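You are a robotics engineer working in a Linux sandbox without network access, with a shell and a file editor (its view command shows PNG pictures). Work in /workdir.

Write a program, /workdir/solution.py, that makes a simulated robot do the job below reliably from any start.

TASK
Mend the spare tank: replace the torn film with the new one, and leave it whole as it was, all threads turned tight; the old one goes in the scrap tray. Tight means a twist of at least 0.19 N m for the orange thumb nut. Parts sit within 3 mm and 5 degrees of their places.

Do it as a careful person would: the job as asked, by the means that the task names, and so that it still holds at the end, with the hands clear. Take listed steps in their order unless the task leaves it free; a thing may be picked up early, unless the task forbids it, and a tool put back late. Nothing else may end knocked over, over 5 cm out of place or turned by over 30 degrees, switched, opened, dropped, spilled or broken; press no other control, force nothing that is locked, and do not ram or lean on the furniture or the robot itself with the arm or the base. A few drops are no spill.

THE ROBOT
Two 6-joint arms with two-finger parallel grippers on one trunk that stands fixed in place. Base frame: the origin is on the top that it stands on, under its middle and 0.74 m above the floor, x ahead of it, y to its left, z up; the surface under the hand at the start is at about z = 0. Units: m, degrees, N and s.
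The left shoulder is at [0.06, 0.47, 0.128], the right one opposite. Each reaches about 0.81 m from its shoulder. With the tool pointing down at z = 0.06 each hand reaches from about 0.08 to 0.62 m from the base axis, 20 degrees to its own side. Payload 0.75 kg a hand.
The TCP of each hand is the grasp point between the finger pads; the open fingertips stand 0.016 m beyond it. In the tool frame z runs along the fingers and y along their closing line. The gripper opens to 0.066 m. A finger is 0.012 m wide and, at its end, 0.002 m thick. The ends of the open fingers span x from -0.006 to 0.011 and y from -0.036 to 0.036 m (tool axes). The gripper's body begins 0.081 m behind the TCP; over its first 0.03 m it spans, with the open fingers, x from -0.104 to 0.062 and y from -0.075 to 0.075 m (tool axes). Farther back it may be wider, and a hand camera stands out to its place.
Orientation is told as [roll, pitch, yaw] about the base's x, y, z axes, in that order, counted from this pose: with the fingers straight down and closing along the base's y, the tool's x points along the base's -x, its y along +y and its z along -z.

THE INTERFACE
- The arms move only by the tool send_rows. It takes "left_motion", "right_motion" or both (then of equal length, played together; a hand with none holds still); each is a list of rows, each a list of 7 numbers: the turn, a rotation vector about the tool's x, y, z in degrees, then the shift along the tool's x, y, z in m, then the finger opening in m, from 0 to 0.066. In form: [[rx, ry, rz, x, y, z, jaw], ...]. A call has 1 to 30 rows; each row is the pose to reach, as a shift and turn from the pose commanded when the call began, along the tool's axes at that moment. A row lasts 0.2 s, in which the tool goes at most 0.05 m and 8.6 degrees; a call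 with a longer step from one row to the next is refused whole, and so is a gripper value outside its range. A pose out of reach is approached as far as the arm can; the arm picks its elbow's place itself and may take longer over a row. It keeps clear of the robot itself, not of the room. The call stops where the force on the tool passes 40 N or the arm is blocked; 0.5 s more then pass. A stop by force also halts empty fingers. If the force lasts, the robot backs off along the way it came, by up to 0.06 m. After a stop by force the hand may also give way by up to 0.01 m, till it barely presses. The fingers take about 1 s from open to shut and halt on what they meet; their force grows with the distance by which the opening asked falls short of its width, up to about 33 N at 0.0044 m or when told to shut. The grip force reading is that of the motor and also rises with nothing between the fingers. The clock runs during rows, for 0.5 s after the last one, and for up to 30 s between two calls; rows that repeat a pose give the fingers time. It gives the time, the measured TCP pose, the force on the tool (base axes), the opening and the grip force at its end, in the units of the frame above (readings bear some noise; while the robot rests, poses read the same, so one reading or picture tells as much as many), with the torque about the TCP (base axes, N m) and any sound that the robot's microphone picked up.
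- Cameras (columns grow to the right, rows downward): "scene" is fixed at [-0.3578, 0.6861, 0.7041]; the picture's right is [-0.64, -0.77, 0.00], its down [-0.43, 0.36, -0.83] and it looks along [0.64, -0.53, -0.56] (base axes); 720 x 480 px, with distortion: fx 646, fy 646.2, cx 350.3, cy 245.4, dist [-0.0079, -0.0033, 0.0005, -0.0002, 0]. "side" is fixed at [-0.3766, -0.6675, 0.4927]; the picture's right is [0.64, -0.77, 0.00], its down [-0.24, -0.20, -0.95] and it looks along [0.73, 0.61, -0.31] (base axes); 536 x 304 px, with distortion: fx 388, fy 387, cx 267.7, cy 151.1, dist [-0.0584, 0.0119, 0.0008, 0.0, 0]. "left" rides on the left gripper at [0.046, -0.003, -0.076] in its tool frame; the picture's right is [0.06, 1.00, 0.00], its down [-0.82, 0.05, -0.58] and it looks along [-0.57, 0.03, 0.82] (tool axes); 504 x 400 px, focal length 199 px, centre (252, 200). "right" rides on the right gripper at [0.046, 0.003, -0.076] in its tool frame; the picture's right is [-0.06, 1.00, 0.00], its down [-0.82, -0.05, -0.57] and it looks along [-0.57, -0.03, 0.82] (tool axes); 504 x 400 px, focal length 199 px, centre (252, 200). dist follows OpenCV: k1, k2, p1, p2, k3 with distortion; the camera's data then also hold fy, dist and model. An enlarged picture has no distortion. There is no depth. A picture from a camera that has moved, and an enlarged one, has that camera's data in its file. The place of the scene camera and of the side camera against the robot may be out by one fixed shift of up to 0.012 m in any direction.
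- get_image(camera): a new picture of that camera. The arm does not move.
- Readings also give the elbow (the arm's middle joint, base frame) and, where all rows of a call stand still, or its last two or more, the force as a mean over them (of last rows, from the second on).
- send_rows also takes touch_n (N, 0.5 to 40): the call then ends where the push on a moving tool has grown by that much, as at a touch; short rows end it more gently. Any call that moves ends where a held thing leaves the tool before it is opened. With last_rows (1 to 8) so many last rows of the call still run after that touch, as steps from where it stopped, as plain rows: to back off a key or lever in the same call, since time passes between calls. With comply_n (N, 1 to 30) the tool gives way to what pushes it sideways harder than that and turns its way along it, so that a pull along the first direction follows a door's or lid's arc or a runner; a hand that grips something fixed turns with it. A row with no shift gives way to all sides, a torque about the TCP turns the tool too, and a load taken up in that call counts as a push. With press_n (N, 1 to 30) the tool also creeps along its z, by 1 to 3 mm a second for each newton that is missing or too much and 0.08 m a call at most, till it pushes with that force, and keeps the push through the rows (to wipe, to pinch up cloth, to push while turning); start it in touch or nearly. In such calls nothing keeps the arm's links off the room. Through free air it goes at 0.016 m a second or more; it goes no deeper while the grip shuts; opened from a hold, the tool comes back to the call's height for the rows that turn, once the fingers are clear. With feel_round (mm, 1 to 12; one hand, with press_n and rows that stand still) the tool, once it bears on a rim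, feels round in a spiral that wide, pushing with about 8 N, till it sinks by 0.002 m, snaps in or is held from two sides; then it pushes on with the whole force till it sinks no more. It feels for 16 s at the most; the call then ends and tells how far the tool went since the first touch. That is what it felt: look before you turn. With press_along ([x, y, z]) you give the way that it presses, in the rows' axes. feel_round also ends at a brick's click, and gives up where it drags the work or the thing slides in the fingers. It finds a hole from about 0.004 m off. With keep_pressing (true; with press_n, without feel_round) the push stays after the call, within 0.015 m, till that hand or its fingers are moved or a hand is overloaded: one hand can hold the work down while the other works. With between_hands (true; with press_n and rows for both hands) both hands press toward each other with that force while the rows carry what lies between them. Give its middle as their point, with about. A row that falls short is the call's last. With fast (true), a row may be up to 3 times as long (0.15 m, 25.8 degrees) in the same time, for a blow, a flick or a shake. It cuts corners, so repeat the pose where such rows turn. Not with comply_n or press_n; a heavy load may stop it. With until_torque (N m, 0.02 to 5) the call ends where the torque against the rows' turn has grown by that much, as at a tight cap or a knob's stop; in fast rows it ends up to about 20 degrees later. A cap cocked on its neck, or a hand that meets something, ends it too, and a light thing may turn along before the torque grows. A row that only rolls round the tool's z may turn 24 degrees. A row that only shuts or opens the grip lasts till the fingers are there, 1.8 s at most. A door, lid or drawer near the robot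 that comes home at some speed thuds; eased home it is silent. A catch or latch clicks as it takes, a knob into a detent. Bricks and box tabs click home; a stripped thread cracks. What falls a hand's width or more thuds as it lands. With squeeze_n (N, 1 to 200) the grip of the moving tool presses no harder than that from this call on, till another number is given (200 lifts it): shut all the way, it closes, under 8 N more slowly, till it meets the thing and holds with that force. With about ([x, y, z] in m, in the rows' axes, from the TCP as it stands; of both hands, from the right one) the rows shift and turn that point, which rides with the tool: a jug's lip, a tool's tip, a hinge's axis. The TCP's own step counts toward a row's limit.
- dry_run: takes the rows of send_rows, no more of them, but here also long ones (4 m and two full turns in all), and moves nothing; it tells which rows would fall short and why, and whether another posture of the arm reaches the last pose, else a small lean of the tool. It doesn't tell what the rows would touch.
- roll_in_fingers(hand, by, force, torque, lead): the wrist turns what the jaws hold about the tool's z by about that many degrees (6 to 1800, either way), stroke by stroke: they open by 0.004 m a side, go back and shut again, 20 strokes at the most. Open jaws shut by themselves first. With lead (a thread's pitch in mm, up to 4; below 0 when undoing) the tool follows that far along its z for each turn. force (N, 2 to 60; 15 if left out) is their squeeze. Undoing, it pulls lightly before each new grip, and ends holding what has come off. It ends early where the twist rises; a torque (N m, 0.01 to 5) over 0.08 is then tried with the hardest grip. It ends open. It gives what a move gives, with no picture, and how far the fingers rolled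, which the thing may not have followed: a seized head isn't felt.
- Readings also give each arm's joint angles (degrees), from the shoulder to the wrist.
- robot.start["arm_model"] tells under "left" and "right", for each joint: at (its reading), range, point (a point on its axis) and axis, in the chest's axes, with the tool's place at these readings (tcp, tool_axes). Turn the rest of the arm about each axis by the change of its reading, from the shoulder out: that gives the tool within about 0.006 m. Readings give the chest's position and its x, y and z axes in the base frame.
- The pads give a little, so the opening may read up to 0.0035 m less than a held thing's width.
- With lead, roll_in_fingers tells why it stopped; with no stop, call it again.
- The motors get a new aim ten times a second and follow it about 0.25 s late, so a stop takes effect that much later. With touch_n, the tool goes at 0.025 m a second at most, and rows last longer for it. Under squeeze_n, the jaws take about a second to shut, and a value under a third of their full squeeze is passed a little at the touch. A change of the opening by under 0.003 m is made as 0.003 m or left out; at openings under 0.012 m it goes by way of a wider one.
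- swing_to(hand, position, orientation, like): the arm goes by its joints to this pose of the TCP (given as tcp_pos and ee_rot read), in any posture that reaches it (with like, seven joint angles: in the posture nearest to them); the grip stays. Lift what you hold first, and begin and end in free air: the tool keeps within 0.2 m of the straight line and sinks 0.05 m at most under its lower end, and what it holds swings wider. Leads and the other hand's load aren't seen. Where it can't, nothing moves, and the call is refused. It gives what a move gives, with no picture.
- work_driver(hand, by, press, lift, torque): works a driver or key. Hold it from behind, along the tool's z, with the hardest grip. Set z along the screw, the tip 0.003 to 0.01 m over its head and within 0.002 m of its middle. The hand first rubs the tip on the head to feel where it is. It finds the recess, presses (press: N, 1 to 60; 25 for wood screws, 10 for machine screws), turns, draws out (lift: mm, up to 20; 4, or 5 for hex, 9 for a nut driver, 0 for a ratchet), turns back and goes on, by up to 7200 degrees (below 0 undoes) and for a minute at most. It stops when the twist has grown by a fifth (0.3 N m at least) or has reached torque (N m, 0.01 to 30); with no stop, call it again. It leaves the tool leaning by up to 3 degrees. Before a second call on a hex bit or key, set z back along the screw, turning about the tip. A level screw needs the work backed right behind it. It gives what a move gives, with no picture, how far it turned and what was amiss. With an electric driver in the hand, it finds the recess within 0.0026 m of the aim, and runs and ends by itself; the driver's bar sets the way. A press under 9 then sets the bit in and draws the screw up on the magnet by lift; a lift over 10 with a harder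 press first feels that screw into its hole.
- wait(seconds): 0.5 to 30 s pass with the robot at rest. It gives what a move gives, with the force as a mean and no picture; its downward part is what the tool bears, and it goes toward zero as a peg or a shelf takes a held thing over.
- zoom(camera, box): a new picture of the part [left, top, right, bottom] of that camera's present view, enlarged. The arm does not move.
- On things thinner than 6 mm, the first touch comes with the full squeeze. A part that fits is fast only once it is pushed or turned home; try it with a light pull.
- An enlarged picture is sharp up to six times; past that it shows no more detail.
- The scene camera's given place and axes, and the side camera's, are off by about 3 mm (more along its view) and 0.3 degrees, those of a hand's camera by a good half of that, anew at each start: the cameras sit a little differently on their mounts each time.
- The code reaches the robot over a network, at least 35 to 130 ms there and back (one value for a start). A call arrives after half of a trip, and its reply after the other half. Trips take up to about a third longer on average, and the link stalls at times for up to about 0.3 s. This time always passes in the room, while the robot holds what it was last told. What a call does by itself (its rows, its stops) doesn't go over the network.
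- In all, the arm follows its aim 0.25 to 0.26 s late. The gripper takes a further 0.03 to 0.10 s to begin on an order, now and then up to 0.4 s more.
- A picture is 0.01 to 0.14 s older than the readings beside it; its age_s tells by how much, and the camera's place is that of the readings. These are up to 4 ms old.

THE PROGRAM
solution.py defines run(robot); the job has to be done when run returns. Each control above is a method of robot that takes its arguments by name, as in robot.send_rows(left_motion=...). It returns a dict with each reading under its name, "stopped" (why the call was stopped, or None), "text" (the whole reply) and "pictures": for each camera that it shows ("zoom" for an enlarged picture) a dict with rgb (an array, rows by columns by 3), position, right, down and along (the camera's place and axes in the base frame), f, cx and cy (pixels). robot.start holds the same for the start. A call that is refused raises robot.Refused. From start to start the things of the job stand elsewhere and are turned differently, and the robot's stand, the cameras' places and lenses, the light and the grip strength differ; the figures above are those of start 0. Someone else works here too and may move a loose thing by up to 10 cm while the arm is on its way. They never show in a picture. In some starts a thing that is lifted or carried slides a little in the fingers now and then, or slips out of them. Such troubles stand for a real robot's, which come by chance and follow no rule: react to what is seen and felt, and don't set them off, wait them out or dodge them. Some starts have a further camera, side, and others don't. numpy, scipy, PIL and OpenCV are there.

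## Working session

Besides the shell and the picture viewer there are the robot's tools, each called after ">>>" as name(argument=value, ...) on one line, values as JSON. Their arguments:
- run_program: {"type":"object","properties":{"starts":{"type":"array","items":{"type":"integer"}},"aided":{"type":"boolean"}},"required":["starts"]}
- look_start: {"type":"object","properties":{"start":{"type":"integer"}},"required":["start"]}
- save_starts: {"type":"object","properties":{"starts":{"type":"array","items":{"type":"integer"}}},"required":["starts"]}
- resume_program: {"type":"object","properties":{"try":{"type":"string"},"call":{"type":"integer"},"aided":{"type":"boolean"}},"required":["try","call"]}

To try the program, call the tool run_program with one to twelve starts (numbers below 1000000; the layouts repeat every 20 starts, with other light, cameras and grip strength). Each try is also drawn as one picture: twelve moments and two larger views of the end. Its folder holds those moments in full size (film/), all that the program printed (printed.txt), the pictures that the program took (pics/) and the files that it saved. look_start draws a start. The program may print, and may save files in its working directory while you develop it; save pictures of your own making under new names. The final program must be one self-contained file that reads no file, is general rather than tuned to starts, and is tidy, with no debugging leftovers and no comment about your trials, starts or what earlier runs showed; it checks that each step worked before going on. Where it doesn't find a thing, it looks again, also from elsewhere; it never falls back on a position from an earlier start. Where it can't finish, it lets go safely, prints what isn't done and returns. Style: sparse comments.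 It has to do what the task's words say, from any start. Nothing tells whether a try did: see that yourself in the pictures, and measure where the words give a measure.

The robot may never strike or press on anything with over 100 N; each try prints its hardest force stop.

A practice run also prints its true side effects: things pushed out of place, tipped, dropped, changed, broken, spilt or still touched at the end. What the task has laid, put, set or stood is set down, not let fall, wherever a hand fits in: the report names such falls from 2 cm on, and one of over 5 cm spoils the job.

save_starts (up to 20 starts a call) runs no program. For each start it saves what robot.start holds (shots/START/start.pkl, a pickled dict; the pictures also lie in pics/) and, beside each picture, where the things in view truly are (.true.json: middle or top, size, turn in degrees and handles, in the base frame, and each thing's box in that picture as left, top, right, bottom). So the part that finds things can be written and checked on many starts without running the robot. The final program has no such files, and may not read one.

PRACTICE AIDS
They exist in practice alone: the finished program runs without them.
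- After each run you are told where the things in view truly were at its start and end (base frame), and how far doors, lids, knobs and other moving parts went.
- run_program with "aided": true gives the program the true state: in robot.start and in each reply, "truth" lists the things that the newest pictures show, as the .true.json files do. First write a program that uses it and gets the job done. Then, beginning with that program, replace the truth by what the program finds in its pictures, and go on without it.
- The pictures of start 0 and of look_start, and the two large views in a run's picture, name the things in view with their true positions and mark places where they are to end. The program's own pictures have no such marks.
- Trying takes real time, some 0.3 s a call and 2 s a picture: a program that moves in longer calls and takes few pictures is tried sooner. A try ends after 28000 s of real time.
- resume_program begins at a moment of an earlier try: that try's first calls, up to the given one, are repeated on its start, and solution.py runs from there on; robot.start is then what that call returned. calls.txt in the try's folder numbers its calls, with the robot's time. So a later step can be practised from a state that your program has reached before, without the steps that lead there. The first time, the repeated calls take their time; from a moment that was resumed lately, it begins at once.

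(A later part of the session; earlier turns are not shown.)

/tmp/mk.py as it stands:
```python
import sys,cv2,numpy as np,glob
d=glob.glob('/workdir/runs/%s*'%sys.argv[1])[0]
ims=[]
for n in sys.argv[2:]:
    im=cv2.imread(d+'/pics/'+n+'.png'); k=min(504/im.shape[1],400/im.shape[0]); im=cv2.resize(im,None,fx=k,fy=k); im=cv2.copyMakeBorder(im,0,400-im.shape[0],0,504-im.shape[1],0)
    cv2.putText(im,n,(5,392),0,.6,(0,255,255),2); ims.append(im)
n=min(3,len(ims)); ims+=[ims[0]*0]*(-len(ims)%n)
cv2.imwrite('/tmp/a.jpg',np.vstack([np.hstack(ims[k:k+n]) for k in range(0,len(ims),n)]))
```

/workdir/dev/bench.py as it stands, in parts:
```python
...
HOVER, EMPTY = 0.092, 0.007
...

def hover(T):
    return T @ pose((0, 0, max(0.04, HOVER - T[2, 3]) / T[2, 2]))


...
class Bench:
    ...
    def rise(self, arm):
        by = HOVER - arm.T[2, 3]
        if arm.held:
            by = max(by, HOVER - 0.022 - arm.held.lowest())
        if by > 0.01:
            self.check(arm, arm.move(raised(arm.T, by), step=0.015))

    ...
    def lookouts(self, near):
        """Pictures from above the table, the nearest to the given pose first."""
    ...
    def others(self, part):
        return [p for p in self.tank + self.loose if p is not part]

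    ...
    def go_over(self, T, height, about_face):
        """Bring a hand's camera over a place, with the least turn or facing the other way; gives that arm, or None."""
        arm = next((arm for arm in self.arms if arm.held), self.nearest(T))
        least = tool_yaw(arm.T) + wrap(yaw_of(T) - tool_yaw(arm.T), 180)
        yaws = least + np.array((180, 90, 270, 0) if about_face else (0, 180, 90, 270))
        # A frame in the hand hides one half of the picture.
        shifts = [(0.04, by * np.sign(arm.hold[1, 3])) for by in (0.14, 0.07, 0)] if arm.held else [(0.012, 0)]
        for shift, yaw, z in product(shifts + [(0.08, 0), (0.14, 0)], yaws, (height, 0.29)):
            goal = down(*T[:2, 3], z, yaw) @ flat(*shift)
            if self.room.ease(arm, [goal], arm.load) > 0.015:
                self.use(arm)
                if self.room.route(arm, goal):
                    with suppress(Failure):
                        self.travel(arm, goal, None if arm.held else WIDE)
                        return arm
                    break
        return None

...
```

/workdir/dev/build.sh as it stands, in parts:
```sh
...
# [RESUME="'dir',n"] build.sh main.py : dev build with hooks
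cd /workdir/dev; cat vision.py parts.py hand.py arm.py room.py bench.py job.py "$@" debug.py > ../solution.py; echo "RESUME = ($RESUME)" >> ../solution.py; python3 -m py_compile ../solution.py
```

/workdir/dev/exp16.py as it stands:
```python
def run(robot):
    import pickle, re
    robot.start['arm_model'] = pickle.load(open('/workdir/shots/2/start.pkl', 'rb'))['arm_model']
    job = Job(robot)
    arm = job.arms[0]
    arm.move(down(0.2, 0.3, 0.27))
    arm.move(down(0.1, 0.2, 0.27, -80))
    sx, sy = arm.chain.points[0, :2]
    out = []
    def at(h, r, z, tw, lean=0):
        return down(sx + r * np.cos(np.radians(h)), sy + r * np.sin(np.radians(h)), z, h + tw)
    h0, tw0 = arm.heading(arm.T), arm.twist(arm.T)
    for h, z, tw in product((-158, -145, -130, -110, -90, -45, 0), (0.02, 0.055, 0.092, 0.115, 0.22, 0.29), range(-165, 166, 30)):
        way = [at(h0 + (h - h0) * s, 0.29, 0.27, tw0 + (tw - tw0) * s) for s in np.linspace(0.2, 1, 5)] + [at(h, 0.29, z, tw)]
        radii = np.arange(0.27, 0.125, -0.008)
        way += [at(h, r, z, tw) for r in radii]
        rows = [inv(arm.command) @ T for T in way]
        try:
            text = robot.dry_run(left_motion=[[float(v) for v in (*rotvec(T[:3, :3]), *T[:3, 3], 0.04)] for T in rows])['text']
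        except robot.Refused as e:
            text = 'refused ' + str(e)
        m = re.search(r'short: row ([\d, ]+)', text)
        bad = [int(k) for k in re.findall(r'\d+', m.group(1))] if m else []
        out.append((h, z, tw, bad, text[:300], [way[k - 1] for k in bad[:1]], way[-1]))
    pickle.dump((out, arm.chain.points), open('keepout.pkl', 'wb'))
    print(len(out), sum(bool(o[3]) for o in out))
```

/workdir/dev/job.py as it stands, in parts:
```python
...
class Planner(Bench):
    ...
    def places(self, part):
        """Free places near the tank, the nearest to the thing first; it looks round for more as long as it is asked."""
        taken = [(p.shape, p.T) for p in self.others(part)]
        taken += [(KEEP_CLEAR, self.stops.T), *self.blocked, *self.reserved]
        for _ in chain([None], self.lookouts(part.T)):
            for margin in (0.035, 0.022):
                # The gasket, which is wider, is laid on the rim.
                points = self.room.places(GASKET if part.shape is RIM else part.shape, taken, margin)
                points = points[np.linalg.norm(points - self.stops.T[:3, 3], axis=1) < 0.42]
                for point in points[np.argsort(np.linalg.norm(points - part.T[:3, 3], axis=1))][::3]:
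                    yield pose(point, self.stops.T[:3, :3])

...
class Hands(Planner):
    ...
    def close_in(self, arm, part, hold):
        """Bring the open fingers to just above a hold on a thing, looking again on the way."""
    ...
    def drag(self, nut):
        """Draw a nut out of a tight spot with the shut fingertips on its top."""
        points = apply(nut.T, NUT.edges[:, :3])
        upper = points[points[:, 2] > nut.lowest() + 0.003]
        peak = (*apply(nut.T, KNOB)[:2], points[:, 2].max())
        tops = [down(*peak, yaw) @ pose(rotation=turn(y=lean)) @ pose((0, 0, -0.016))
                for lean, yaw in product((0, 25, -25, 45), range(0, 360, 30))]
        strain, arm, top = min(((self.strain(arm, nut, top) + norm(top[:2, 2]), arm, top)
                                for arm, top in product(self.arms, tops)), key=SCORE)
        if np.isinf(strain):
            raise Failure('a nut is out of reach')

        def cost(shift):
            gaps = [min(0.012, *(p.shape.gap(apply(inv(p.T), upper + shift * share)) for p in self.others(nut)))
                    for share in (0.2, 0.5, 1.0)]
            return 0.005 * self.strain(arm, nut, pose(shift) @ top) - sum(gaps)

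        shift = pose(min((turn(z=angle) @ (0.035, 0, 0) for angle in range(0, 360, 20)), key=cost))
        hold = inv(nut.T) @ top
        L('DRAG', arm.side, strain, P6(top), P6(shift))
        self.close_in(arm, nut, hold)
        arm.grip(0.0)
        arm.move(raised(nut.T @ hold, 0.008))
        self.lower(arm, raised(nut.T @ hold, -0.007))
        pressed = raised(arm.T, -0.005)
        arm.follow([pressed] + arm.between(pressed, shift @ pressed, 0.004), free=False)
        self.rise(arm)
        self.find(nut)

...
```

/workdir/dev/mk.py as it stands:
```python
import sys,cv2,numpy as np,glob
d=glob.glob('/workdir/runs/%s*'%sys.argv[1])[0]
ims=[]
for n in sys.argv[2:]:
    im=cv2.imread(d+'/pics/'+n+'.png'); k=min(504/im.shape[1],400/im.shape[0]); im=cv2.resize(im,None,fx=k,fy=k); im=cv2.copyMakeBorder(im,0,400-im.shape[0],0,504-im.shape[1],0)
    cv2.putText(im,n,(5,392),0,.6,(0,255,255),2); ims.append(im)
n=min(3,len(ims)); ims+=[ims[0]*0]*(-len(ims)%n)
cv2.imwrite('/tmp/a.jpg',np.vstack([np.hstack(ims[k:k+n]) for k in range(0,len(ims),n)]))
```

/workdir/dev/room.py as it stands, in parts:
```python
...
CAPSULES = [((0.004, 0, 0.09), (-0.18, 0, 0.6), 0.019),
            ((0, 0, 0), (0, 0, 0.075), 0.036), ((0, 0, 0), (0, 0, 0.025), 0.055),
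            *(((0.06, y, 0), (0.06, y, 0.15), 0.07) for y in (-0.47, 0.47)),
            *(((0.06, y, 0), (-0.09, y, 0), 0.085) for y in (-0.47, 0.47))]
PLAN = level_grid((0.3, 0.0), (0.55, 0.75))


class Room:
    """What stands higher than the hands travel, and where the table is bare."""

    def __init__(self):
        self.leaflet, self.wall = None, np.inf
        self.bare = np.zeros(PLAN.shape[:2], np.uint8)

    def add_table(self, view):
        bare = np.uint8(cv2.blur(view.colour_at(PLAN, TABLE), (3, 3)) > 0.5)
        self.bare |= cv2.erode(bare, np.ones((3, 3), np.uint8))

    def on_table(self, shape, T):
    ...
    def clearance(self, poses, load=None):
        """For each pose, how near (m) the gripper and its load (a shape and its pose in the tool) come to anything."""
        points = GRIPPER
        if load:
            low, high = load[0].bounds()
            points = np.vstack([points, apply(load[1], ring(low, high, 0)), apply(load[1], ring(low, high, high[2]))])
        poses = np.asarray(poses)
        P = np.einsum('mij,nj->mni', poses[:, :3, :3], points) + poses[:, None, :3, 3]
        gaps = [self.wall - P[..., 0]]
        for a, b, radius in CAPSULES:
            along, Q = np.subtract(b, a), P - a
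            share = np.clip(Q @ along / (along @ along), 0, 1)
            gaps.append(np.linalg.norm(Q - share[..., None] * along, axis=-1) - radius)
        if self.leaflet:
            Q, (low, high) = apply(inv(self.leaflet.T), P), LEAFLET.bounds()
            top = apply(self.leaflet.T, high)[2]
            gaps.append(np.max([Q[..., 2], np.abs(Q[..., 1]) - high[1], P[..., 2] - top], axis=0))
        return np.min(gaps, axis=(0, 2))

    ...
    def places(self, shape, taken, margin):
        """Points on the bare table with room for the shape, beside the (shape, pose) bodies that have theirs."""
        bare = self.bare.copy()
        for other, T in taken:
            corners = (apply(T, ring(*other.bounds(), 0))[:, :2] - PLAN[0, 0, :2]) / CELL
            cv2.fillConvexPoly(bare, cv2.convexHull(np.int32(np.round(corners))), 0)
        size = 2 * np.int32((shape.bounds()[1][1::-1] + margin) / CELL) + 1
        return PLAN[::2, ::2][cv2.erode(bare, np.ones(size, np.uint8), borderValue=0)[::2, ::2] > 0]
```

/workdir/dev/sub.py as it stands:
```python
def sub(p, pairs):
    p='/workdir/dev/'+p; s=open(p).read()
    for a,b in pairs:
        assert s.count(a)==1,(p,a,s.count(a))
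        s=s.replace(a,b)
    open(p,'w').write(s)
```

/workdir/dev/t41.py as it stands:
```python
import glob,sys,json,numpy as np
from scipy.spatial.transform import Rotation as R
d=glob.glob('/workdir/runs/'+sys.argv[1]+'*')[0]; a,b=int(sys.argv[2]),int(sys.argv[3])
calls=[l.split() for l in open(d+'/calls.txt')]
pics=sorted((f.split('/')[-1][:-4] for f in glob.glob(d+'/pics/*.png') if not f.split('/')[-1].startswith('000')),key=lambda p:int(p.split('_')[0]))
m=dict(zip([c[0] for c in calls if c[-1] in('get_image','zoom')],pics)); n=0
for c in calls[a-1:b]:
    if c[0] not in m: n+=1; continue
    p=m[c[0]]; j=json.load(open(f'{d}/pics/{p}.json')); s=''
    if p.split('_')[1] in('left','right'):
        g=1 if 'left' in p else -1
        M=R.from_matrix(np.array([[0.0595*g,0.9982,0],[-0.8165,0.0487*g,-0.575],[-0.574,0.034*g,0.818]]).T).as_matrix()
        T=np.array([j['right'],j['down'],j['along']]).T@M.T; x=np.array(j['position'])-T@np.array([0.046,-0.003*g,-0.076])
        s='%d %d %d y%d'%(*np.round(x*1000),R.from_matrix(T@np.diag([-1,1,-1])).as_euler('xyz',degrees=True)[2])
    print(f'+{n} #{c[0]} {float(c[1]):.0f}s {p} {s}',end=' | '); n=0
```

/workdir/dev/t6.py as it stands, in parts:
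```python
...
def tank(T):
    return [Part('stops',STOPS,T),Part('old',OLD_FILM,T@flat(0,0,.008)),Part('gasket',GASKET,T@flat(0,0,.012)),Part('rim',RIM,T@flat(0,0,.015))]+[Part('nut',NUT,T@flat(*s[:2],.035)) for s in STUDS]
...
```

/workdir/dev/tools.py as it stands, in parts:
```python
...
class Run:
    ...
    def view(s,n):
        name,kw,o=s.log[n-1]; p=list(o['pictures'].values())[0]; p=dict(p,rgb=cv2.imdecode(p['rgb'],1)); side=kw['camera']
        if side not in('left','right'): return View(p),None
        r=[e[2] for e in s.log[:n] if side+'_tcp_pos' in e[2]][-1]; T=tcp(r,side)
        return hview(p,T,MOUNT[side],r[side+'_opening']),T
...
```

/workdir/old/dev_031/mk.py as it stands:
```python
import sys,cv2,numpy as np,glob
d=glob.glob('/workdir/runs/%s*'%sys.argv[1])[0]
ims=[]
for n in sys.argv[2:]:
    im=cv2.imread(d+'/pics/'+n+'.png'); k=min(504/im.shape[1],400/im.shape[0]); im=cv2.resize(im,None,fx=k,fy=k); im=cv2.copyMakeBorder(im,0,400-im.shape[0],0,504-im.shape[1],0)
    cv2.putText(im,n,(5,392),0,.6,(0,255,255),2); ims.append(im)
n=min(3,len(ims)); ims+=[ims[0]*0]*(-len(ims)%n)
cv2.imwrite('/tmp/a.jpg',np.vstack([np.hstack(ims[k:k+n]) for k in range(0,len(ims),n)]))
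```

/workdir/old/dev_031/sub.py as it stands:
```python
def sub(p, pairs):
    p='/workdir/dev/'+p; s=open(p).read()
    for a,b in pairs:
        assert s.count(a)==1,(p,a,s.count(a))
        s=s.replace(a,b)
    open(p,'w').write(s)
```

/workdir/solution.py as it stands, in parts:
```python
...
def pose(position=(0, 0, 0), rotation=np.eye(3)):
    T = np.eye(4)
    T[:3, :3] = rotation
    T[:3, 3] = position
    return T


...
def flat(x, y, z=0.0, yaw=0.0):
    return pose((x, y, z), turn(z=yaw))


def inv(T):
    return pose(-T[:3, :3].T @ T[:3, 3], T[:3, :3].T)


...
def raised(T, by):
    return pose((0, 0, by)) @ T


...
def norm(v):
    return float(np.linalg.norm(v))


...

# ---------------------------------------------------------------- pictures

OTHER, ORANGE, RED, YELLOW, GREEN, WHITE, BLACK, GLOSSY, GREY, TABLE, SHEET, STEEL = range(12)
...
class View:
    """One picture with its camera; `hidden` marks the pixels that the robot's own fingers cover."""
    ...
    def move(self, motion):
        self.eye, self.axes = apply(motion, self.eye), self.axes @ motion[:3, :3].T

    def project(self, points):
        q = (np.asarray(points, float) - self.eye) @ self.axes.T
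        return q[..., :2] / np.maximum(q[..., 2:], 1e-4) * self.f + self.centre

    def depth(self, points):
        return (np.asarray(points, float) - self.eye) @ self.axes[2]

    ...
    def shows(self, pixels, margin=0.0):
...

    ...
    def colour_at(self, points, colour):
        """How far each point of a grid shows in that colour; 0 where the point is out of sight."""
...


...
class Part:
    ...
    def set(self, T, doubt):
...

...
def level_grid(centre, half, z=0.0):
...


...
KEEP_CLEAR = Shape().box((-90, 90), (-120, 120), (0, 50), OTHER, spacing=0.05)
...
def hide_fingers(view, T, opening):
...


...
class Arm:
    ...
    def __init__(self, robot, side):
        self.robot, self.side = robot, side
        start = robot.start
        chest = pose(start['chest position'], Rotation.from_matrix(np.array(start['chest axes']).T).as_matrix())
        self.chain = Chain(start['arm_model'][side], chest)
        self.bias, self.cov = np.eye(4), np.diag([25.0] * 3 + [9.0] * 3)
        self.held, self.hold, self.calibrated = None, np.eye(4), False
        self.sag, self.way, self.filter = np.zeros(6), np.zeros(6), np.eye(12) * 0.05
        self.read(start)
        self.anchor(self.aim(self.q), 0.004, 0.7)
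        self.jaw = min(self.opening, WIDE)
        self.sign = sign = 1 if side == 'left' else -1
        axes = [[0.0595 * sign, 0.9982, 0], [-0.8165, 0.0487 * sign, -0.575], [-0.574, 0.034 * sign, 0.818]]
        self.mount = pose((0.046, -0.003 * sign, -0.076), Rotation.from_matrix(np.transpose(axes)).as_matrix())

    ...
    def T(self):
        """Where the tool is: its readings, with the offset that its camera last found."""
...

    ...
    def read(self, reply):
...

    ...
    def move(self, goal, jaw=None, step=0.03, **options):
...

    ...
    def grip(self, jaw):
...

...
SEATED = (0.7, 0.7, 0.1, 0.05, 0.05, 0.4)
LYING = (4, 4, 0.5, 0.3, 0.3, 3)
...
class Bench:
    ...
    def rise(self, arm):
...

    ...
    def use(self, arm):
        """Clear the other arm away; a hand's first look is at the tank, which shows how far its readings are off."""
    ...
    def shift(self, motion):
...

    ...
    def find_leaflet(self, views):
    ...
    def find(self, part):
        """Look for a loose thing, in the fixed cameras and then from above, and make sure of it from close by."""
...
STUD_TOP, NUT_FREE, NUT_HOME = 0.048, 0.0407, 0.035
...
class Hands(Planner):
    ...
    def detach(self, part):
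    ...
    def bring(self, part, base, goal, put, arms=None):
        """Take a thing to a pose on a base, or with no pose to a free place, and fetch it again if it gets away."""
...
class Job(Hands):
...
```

```bash
cd /workdir/dev; grep -n "HOVER" *.py | grep -v "^t[0-9]\|^exp"; python3 - <<'EOF'
exec(open('/workdir/dev/sub.py').read())
sub('bench.py',[
("""def hover(T):
    return T @ pose((0, 0, max(0.04, HOVER - T[2, 3]) / T[2, 2]))
""","""def headroom(T):
    \"\"\"The height to travel at; beside its own foot an arm moves freely only higher up.\"\"\"
    x, y = T[:2, 3]
    return 0.13 if np.hypot(x - np.clip(x, -0.08, 0.06), abs(y) - 0.47) < 0.16 else HOVER


def hover(T):
    return T @ pose((0, 0, max(0.04, headroom(T) - T[2, 3]) / T[2, 2]))
"""),
("        by = HOVER - arm.T[2, 3]\n","        by = headroom(arm.T) - arm.T[2, 3]\n"),
("yaws, (height, 0.29)):","yaws, (max(height, headroom(T)), 0.29)):"),
])
sub('room.py',[
("""PLAN = level_grid((0.3, 0.0), (0.55, 0.75))
""","""PLAN = level_grid((0.3, 0.0), (0.55, 0.75))


def gap_to_robot(points):
    gaps = []
    for a, b, radius in CAPSULES:
        along, offsets = np.subtract(b, a), points - a
        share = np.clip(offsets @ along / (along @ along), 0, 1)
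        gaps.append(np.linalg.norm(offsets - share[..., None] * along, axis=-1) - radius)
    return np.min(gaps, axis=0)
"""),
("""        gaps = [self.wall - P[..., 0]]
        for a, b, radius in CAPSULES:
            along, Q = np.subtract(b, a), P - a
            share = np.clip(Q @ along / (along @ along), 0, 1)
            gaps.append(np.linalg.norm(Q - share[..., None] * along, axis=-1) - radius)
""","""        gaps = [self.wall - P[..., 0], gap_to_robot(P)]
"""),
("""        self.bare = np.zeros(PLAN.shape[:2], np.uint8)

    def add_table(self, view):
        bare = np.uint8(cv2.blur(view.colour_at(PLAN, TABLE), (3, 3)) > 0.5)
        self.bare |= cv2.erode(bare, np.ones((3, 3), np.uint8))
""","""        self.bare, self.plain = np.zeros(PLAN.shape[:2], np.uint8), np.zeros(PLAN.shape[:2])

    def add_table(self, view):
        table, dark = (cv2.blur(view.colour_at(PLAN, colour), (3, 3)) for colour in (TABLE, BLACK))
        self.bare |= cv2.erode(np.uint8(table > 0.5), np.ones((3, 3), np.uint8))
        self.plain += np.where(table + dark > 0.5, 1, -1) * view.shows(view.project(PLAN)) * (view.depth(PLAN) > 0.02)

    def add_shadows(self):
        \"\"\"Deep shadow has no colour: count as bare what lies amid the bare table and was mostly seen dark.\"\"\"
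        amid = cv2.fillConvexPoly(np.zeros_like(self.bare), cv2.convexHull(cv2.findNonZero(self.bare)), 1)
        self.bare |= amid & (self.plain > 0) & (gap_to_robot(PLAN) > 0.005)
"""),
])
sub('job.py',[
("""        taken = [(p.shape, p.T) for p in self.others(part)]
        taken += [(KEEP_CLEAR, self.stops.T), *self.blocked, *self.reserved]
        for _ in chain([None], self.lookouts(part.T)):
""","""        def widen():
            yield
            yield from self.lookouts(part.T)
            yield self.room.add_shadows()

        taken = [(p.shape, p.T) for p in self.others(part)]
        taken += [(KEEP_CLEAR, self.stops.T), *self.blocked, *self.reserved]
        for _ in widen():
"""),
("""        self.close_in(arm, nut, hold)
        arm.grip(0.0)
""","""        self.missed.append(top)
        self.close_in(arm, nut, hold)
        arm.grip(0.0)
"""),
])
EOF
cd /workdir; python3 dev/final.py; cat > dev/t43.py <<'EOF'
import sys,glob,json,numpy as np,cv2
g={'__name__':'s'}; exec(open('/workdir/solution.py').read(),g); globals().update({k:v for k,v in g.items() if not k.startswith('__')})
out=[]
for run in sys.argv[1:]:
    d=glob.glob('/workdir/runs/'+run+'*')[0]
    def load(n):
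        j=json.load(open(f'{d}/pics/{n}.json')); j['rgb']=cv2.imread(f'{d}/pics/{n}.png')[...,::-1]; v=View(j)
        if n[4:] in('left','right'):
            s=1 if 'left' in n else -1
            M=pose((0.046,-0.003*s,-0.076),Rotation.from_matrix(np.transpose([[0.0595*s,0.9982,0],[-0.8165,0.0487*s,-0.575],[-0.574,0.034*s,0.818]])).as_matrix())
            hide_fingers(v,pose(v.eye,v.axes.T)@inv(M),0.066)
        return v
    names=sorted(f.split('/')[-1][:-4] for f in glob.glob(d+'/pics/0[0-7]*.png') if 'zoom' not in f)
    if '470' not in run: names=[n for n in names if int(n[:3])<45]
    room=Room()
    for n in names:
        if not(n[4:] in('scene','side') and int(n[:3])>9) and n not in('000_left','000_right'): room.add_table(load(n))
    a=room.bare.copy(); room.add_shadows()
    im=np.zeros(a.shape+(3,),np.uint8); im[room.bare>0]=(0,160,255); im[a>0]=255; out.append(im[:,:220])
cv2.imwrite('/tmp/a.jpg',cv2.resize(np.hstack(out),None,fx=1.4,fy=1.4))
EOF
python3 dev/t43.py 042_start470 042_start462 042_start467 042_start468 042_start463
```

```text
bench.py:5:HOVER, EMPTY = 0.092, 0.007
bench.py:12:    return T @ pose((0, 0, max(0.04, HOVER - T[2, 3]) / T[2, 2]))
bench.py:89:        by = HOVER - arm.T[2, 3]
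bench.py:91:            by = max(by, HOVER - 0.022 - arm.held.lowest())
unused []
undefined set()
1861 lines; longest 120 ; over 120: 0 ; over 130: 0
```

View /tmp/a.jpg

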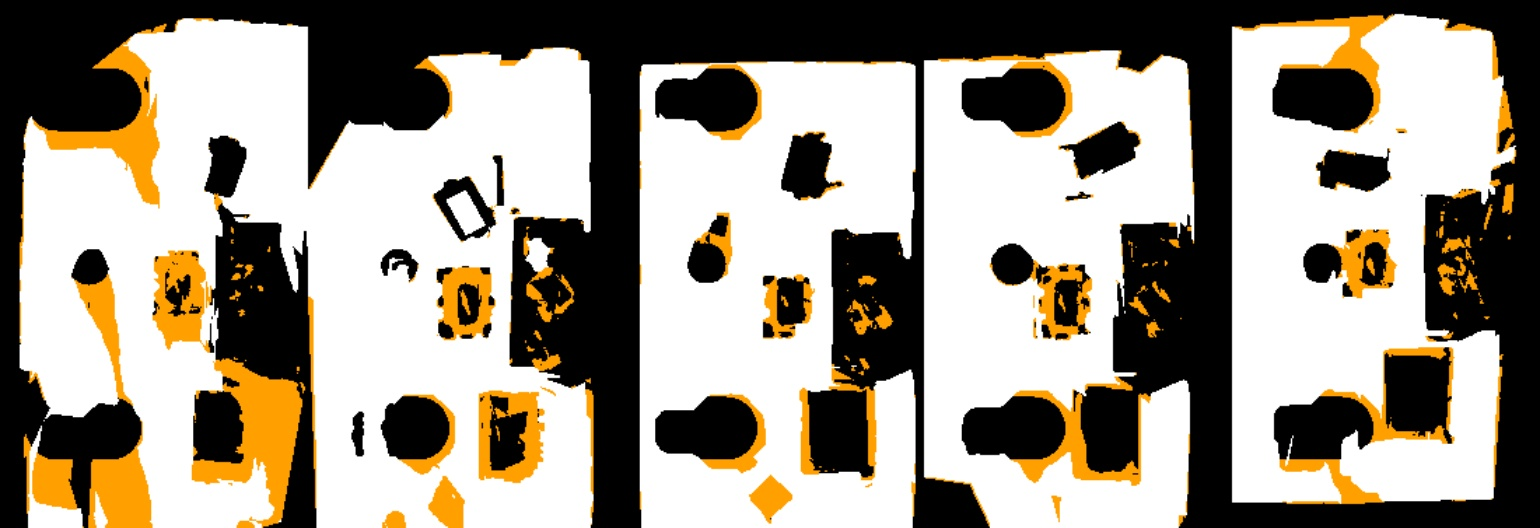

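```bash
cd /workdir/dev; python3 - <<'EOF'
exec(open('/workdir/dev/sub.py').read())
sub('room.py',[
("""    return np.min(gaps, axis=0)
""","""    return np.min(gaps, axis=0)


OFF_ROBOT = gap_to_robot(PLAN) > 0.005
"""),
("        self.bare |= amid & (self.plain > 0) & (gap_to_robot(PLAN) > 0.005)\n","        self.bare |= amid & (self.plain > 0)\n"),
("        bare = self.bare.copy()\n","        bare = self.bare & OFF_ROBOT\n"),
])
EOF
cd /workdir; python3 dev/final.py; python3 dev/t43.py 042_start470
```

```text
unused []
undefined set()
1864 lines; longest 120 ; over 120: 0 ; over 130: 0
```

>>> run_program(starts=[462,470,445])

```text
start 462: the program ran to its end; ended at 1430 s after 753 calls; force stops 0; side effects: none; picture: runs/045_start462/film.png
truly, at the start (base frame, m): new film middle [0.195, -0.148, 0.014], turned 61.0 degrees; red gasket middle [0.19, 0.11, 0.021], turned -90.0 degrees; black tank rim middle [0.19, 0.11, 0.025], turned -90.0 degrees; orange thumb nut middle [0.141, 0.186, 0.042], turned -90.0 degrees; orange thumb nut middle [0.141, 0.035, 0.042], turned -90.0 degrees; orange thumb nut middle [0.238, 0.186, 0.042], turned -90.0 degrees; orange thumb nut middle [0.238, 0.035, 0.042], turned -90.0 degrees; torn film middle [0.19, 0.11, 0.018], turned -90.0 degrees; scrap top [0.315, 0.48, 0.004], turned -90.0 degrees; scrap tray middle [0.315, 0.48, 0.015], turned -90.0 degrees; wooden rest middle [0.3, -0.23, 0.004], turned -90.0 degrees; leaflet middle [0.424, 0.082, 0.133], turned -87.0 degrees; steel bottom plate middle [0.19, 0.11, 0.024], turned -90.0 degrees
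truly, at the end (base frame, m): new film middle [0.189, 0.111, 0.018], turned 90.0 degrees; red gasket middle [0.189, 0.111, 0.021], turned -90.0 degrees; black tank rim middle [0.189, 0.11, 0.025], turned -90.0 degrees; orange thumb nut middle [0.141, 0.186, 0.042], turned -149.0 degrees; orange thumb nut middle [0.141, 0.035, 0.042], turned -144.0 degrees; orange thumb nut middle [0.238, 0.186, 0.042], turned -65.0 degrees; orange thumb nut middle [0.238, 0.035, 0.042], turned -119.0 degrees; torn film middle [0.314, 0.479, 0.014], turned -90.0 degrees; scrap top [0.315, 0.48, 0.004], turned -90.0 degrees; wooden rest middle [0.3, -0.23, 0.004], turned -90.0 degrees; scrap tray middle [0.315, 0.48, 0.015], turned -90.0 degrees; steel bottom plate middle [0.19, 0.111, 0.024], turned -90.0 degrees; leaflet middle [0.424, 0.082, 0.133], turned -87.0 degrees
The tank is mended and the torn film lies in the scrap tray.

start 470: the program ran to its end; ended at 1540 s after 839 calls; force stops 0; side effects: none; picture: runs/045_start470/film.png
truly, at the start (base frame, m): new film middle [0.366, -0.274, 0.018], turned 106.0 degrees; red gasket middle [0.24, 0.06, 0.021], turned -90.0 degrees; black tank rim middle [0.24, 0.06, 0.025], turned -90.0 degrees; orange thumb nut middle [0.191, 0.136, 0.042], turned -90.0 degrees; orange thumb nut middle [0.192, -0.015, 0.042], turned -90.0 degrees; orange thumb nut middle [0.288, 0.136, 0.042], turned -90.0 degrees; orange thumb nut middle [0.289, -0.015, 0.042], turned -90.0 degrees; torn film middle [0.24, 0.06, 0.018], turned -90.0 degrees; scrap top [0.365, 0.43, 0.004], turned -90.0 degrees; leaflet middle [0.444, 0.068, 0.133], turned -91.0 degrees; steel bottom plate middle [0.24, 0.06, 0.024],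 turned -90.0 degrees; scrap tray middle [0.365, 0.43, 0.015], turned -90.0 degrees; wooden rest middle [0.322, -0.277, 0.004], turned -83.0 degrees
truly, at the end (base frame, m): new film middle [0.24, 0.06, 0.018], turned 89.0 degrees; red gasket middle [0.241, 0.06, 0.021], turned -91.0 degrees; black tank rim middle [0.24, 0.06, 0.025], turned -91.0 degrees; orange thumb nut middle [0.192, 0.136, 0.042], turned -74.0 degrees; orange thumb nut middle [0.191, -0.015, 0.042], turned -111.0 degrees; orange thumb nut middle [0.289, 0.135, 0.042], turned 145.0 degrees; orange thumb nut middle [0.288, -0.016, 0.042], turned -175.0 degrees; torn film middle [0.367, 0.43, 0.014], turned -90.0 degrees; scrap top [0.365, 0.43, 0.004], turned -90.0 degrees; wooden rest middle [0.322, -0.277, 0.004], turned -83.0 degrees; scrap tray middle [0.365, 0.43, 0.015], turned -90.0 degrees; steel bottom plate middle [0.24, 0.06, 0.024], turned -90.0 degrees; leaflet middle [0.444, 0.068, 0.133], turned -91.0 degrees
Trying again: the right arm was stopped: stopped in row 8 (right hand): the held thing left the tool; the commanded pose is now the measured one.
Trying again: something is in the way of the nut.
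The tank is mended and the torn film lies in the scrap tray.

start 445: the program ran to its end; ended at 1570 s after 867 calls; force stops 0; side effects: none; picture: runs/045_start445/film.png
truly, at the start (base frame, m): new film middle [0.051, -0.244, 0.01], turned 167.0 degrees; red gasket middle [0.14, -0.04, 0.021], turned -90.0 degrees; black tank rim middle [0.14, -0.04, 0.025], turned -90.0 degrees; orange thumb nut middle [0.091, 0.036, 0.042], turned -90.0 degrees; orange thumb nut middle [0.091, -0.115, 0.042], turned -90.0 degrees; orange thumb nut middle [0.188, 0.036, 0.042], turned -90.0 degrees; orange thumb nut middle [0.188, -0.115, 0.042], turned -90.0 degrees; torn film middle [0.14, -0.04, 0.018], turned -90.0 degrees; scrap top [0.265, 0.33, 0.004], turned -90.0 degrees; leaflet middle [0.401, -0.053, 0.133], turned -93.0 degrees; steel bottom plate middle [0.14, -0.04, 0.024], turned -90.0 degrees; wooden rest middle [0.25, -0.38, 0.004], turned -90.0 degrees; scrap tray middle [0.265, 0.33, 0.015], turned -90.0 degrees
truly, at the end (base frame, m): new film middle [0.14, -0.04, 0.018], turned 90.0 degrees; red gasket middle [0.14, -0.04, 0.021], turned -90.0 degrees; black tank rim middle [0.14, -0.04, 0.025], turned -90.0 degrees; orange thumb nut middle [0.092, 0.036, 0.042], turned 47.0 degrees; orange thumb nut middle [0.091, -0.115, 0.042], turned -40.0 degrees; orange thumb nut middle [0.189, 0.035, 0.042], turned -82.0 degrees; orange thumb nut middle [0.188, -0.116, 0.042], turned -113.0 degrees; torn film middle [0.267, 0.33, 0.014], turned -90.0 degrees; scrap top [0.265, 0.33, 0.004], turned -90.0 degrees; wooden rest middle [0.25, -0.38, 0.004], turned -90.0 degrees; scrap tray middle [0.265, 0.33, 0.015], turned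 -90.0 degrees; steel bottom plate middle [0.14, -0.04, 0.024], turned -90.0 degrees; leaflet middle [0.401, -0.053, 0.133], turned -93.0 degrees
The tank is mended and the torn film lies in the scrap tray.
```

```bash
cd /workdir; cp solution.py old/final_f.py; cat > dev/exp17.py <<'EOF'


def run(robot):
    import pickle
    first = pickle.load(open('/workdir/shots/2/start.pkl', 'rb'))
    robot.start['arm_model'] = first['arm_model']
    robot.start['pictures'] = {'scene': robot.get_image(camera='scene')['pictures']['scene']}
    job = Job(robot)
    job.new.set(flat(0, 0, 0.008), SEATED)
    job.tank[2] = job.new
    job.shift(flat(0.19, 0.11))
    job.tray.set(flat(0.315, 0.48), LYING); job.old.set(flat(0.315, 0.48, 0.004), LYING); job.loose += [job.tray, job.old]
    for nut, (x, y) in zip(job.nuts, ((-0.096, 0.371), (-0.137, 0.181), (0.145, 0.287), (0.233, 0.286))):
        job.detach(nut); nut.set(flat(x, y), LYING)
    job.find_leaflet([job.cameras[0].first]); job.room.add_table(job.cameras[0].first)
    arm = job.arms[0]
    arm.move(raised(arm.T, 0.05))
    nut = job.nuts[0]
    job.use(arm)
    job.find(nut)
    print('found', nut.T[:3, 3].round(4))
    job.bring(nut, job.plate, flat(0.0485, 0.0755, NUT_FREE), job.slip_on, [arm])
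    job.rise(arm)
    print('done')
EOF
cat old/final_f.py dev/exp17.py > solution.py; python3 dev/t41.py 045_start470 1 900 | tr '|' '\n' | grep -n "right" | awk '{print $3,$4,$5,$6,$7,$8,$9}' | sed -n 14,60p | tr '\n' '|'
```

```text
#68 112s 080_right 194 -10 80 y-43|#84 184s 103_right 193 -12 74 y-43|#87 189s 106_right 195 -110 94 y2|#93 197s 113_right 197 -108 55 y1|#96 203s 116_right 295 -12 96 y-53|#99 206s 120_right 292 -11 79 y-53|#105 218s 127_right 253 -6 200 y2|#106 220s 128_right 253 -6 200 y2|#108 222s 130_right 253 -5 132 y1|#109 224s 131_right 252 -5 131 y1|#110 224s 132_right 252 -5 131 y1|#112 228s 134_right 293 -13 95 y-54|#117 234s 140_right 290 -11 81 y-54|#119 235s 142_right 290 -12 80 y-53|#135 306s 162_right 289 -11 73 y-53|#138 309s 165_right 290 -110 93 y-54|#143 316s 171_right 291 -111 59 y-54|#339 719s 382_right 391 -365 89 y19|#344 725s 387_right 396 -364 58 y19|#348 731s 391_right 392 -364 49 y20|#352 739s 395_right 195 3 119 y2|#355 743s 398_right 266 -28 82 y2|#356 743s 399_right 266 -28 81 y2|#361 749s 404_right 240 -28 73 y2|#366 754s 410_right 239 -28 74 y2|#368 756s 412_right 239 -28 61 y2|#370 760s 414_right 238 -28 31 y2|#374 764s 418_right 239 -27 67 y2|#688 1253s 741_right 194 -113 88 y47|#691 1257s 744_right 196 -109 45 y48|#696 1265s 750_right 196 -109 40 y48|#700 1270s 754_right 210 8 78 y48|#716 1287s 770_right 193 -13 98 y47|#718 1297s 772_right 194 -10 100 y-163|#722 1302s 776_right 193 -10 85 y-162|#759 1383s 814_right 296 -113 91 y-176|#762 1386s 817_right 292 -112 43 y-176|#764 1388s 819_right 291 -112 45 y-176|#769 1397s 824_right 291 -113 35 y-176|#773 1403s 829_right 269 8 77 y138|#792 1428s 848_right 290 -11 88 y137|#794 1434s 850_right 293 -10 100 y-174|#797 1438s 853_right 290 -11 86 y-173|
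```

>>> resume_program(try="042_start462", call=402)

```text
start 462: the program ran to its end; ended at 887 s after 43 calls; force stops 0; side effects: none; picture: runs/046_start462/film.png
truly, at the start (base frame, m): new film middle [0.195, -0.148, 0.014], turned 61.0 degrees; red gasket middle [0.19, 0.11, 0.021], turned -90.0 degrees; black tank rim middle [0.19, 0.11, 0.025], turned -90.0 degrees; orange thumb nut middle [0.141, 0.186, 0.042], turned -90.0 degrees; orange thumb nut middle [0.141, 0.035, 0.042], turned -90.0 degrees; orange thumb nut middle [0.238, 0.186, 0.042], turned -90.0 degrees; orange thumb nut middle [0.238, 0.035, 0.042], turned -90.0 degrees; torn film middle [0.19, 0.11, 0.018], turned -90.0 degrees; scrap top [0.315, 0.48, 0.004], turned -90.0 degrees; scrap tray middle [0.315, 0.48, 0.015], turned -90.0 degrees; wooden rest middle [0.3, -0.23, 0.004], turned -90.0 degrees; leaflet middle [0.424, 0.082, 0.133], turned -87.0 degrees; steel bottom plate middle [0.19, 0.11, 0.024], turned -90.0 degrees
truly, at the end (base frame, m): new film middle [0.19, 0.111, 0.018], turned 90.0 degrees; red gasket middle [0.19, 0.111, 0.021], turned -90.0 degrees; black tank rim middle [0.19, 0.111, 0.025], turned -90.0 degrees; orange thumb nut middle [-0.137, 0.181, 0.008], turned -176.0 degrees; orange thumb nut middle [0.145, 0.287, 0.008], turned -137.0 degrees; orange thumb nut middle [0.238, 0.186, 0.048], turned -1.0 degrees; orange thumb nut middle [0.233, 0.286, 0.008], turned -96.0 degrees; torn film middle [0.314, 0.48, 0.014], turned -90.0 degrees; scrap top [0.315, 0.48, 0.004], turned -90.0 degrees; steel bottom plate middle [0.19, 0.111, 0.024], turned -90.0 degrees; leaflet middle [0.424, 0.082, 0.133], turned -87.0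 degrees; wooden rest middle [0.3, -0.23, 0.004], turned -90.0 degrees; scrap tray middle [0.315, 0.48, 0.015], turned -90.0 degrees
found [-0.0902  0.372   0.0005]
done
```

```bash
cd /workdir; cp old/final_f.py solution.py; python3 dev/t41.py 045_start470 96 260 | cut -c1-2600; python3 dev/mk.py 045_start470 116_right 120_right 127_right 140_right 142_right 162_right
```

```text
+0 #96 203s 116_right 295 -12 96 y-53 | +2 #99 206s 120_right 292 -11 79 y-53 | +5 #105 218s 127_right 253 -6 200 y2 | +0 #106 220s 128_right 253 -6 200 y2 | +1 #108 222s 130_right 253 -5 132 y1 | +0 #109 224s 131_right 252 -5 131 y1 | +0 #110 224s 132_right 252 -5 131 y1 | +1 #112 228s 134_right 293 -13 95 y-54 | +4 #117 234s 140_right 290 -11 81 y-54 | +1 #119 235s 142_right 290 -12 80 y-53 | +12 #132 302s 159_zoom  | +2 #135 306s 162_right 289 -11 73 y-53 | +2 #138 309s 165_right 290 -110 93 y-54 | +4 #143 316s 171_right 291 -111 59 y-54 | +3 #147 324s 175_left 245 123 195 y3 | +0 #148 326s 176_left 245 123 195 y3 | +1 #150 328s 179_left 248 124 129 y3 | +0 #151 329s 180_left 248 124 128 y3 | +2 #154 338s 183_left 286 129 94 y-172 | +2 #157 341s 186_left 285 128 80 y-173 | +12 #170 408s 202_zoom  | +2 #173 412s 205_left 286 128 76 y-172 | +2 #176 417s 208_left 285 232 94 y-127 | +7 #184 427s 217_left 292 236 220 y-131 | +0 #185 429s 218_left 292 236 220 y-131 | +1 #187 432s 220_left 265 163 112 y-176 | +0 #188 433s 221_left 265 163 112 y-176 | +0 #189 434s 222_zoom  | +1 #191 441s 225_left 237 182 117 y-43 | +0 #192 442s 226_left 237 183 117 y-43 | +0 #193 443s 227_zoom  | +1 #195 450s 229_left 254 164 90 y63 | +1 #197 452s 231_left 253 165 70 y64 | +8 #206 470s 241_left 239 178 223 y-41 | +0 #207 471s 242_left 239 178 223 y-41 | +1 #209 474s 244_left 224 187 110 y3 | +0 #210 476s 245_left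 224 187 110 y3 | +0 #211 476s 246_zoom  | +1 #213 480s 248_left 238 187 90 y-56 | +4 #218 487s 253_left 238 186 44 y-56 | +3 #222 494s 258_left 239 187 38 y-55 | +2 #225 497s 261_left 219 232 94 y-56 | +5 #231 506s 267_left 222 230 56 y-56 | +2 #234 514s 270_left 188 127 92 y174 | +1 #236 517s 273_left 185 127 80 y174 | +12 #249 584s 288_zoom  | +2 #252 588s 291_left 187 127 76 y174 | +2 #255 593s 294_left 188 294 95 y-140 | 
```

View /tmp/a.jpg

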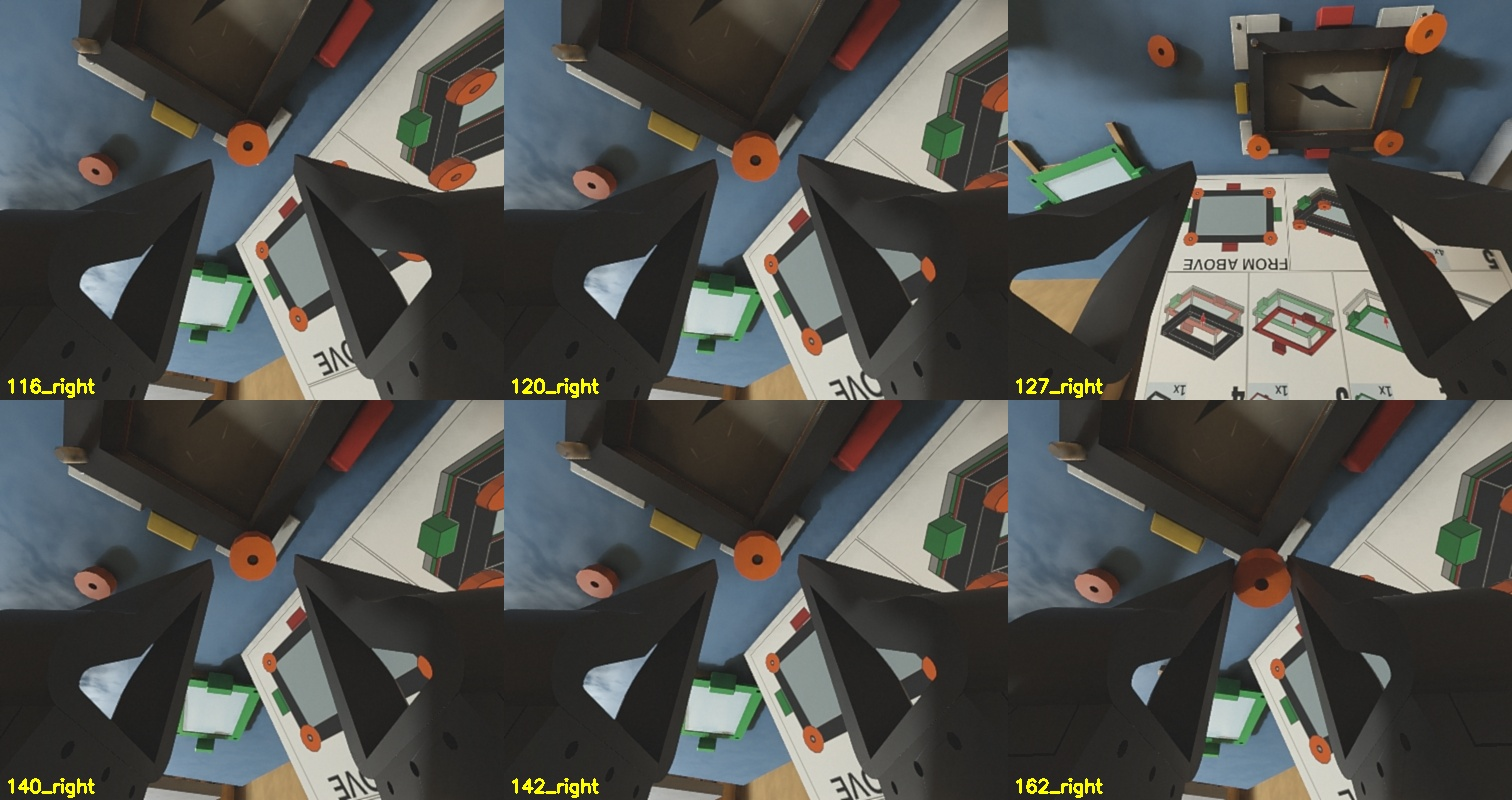

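```bash
cd /workdir; sed -n 173,186p runs/045_start470/calls.txt | awk '{printf "%s:%s:%s ", $1,$2,$4}'; python3 dev/mk.py 045_start470 205_left 208_left 217_left 220_left 227_zoom 244_left
```

```text
173:411.8:get_image 174:413.7:send_rows 175:416.6:send_rows 176:416.6:get_image 177:418.9:send_rows 178:420.0:send_rows 179:421.3:send_rows 180:422.5:send_rows 181:423.9:send_rows 182:425.2:send_rows 183:427.2:send_rows 184:427.3:get_image 185:428.9:get_image 186:431.9:send_rows 
```

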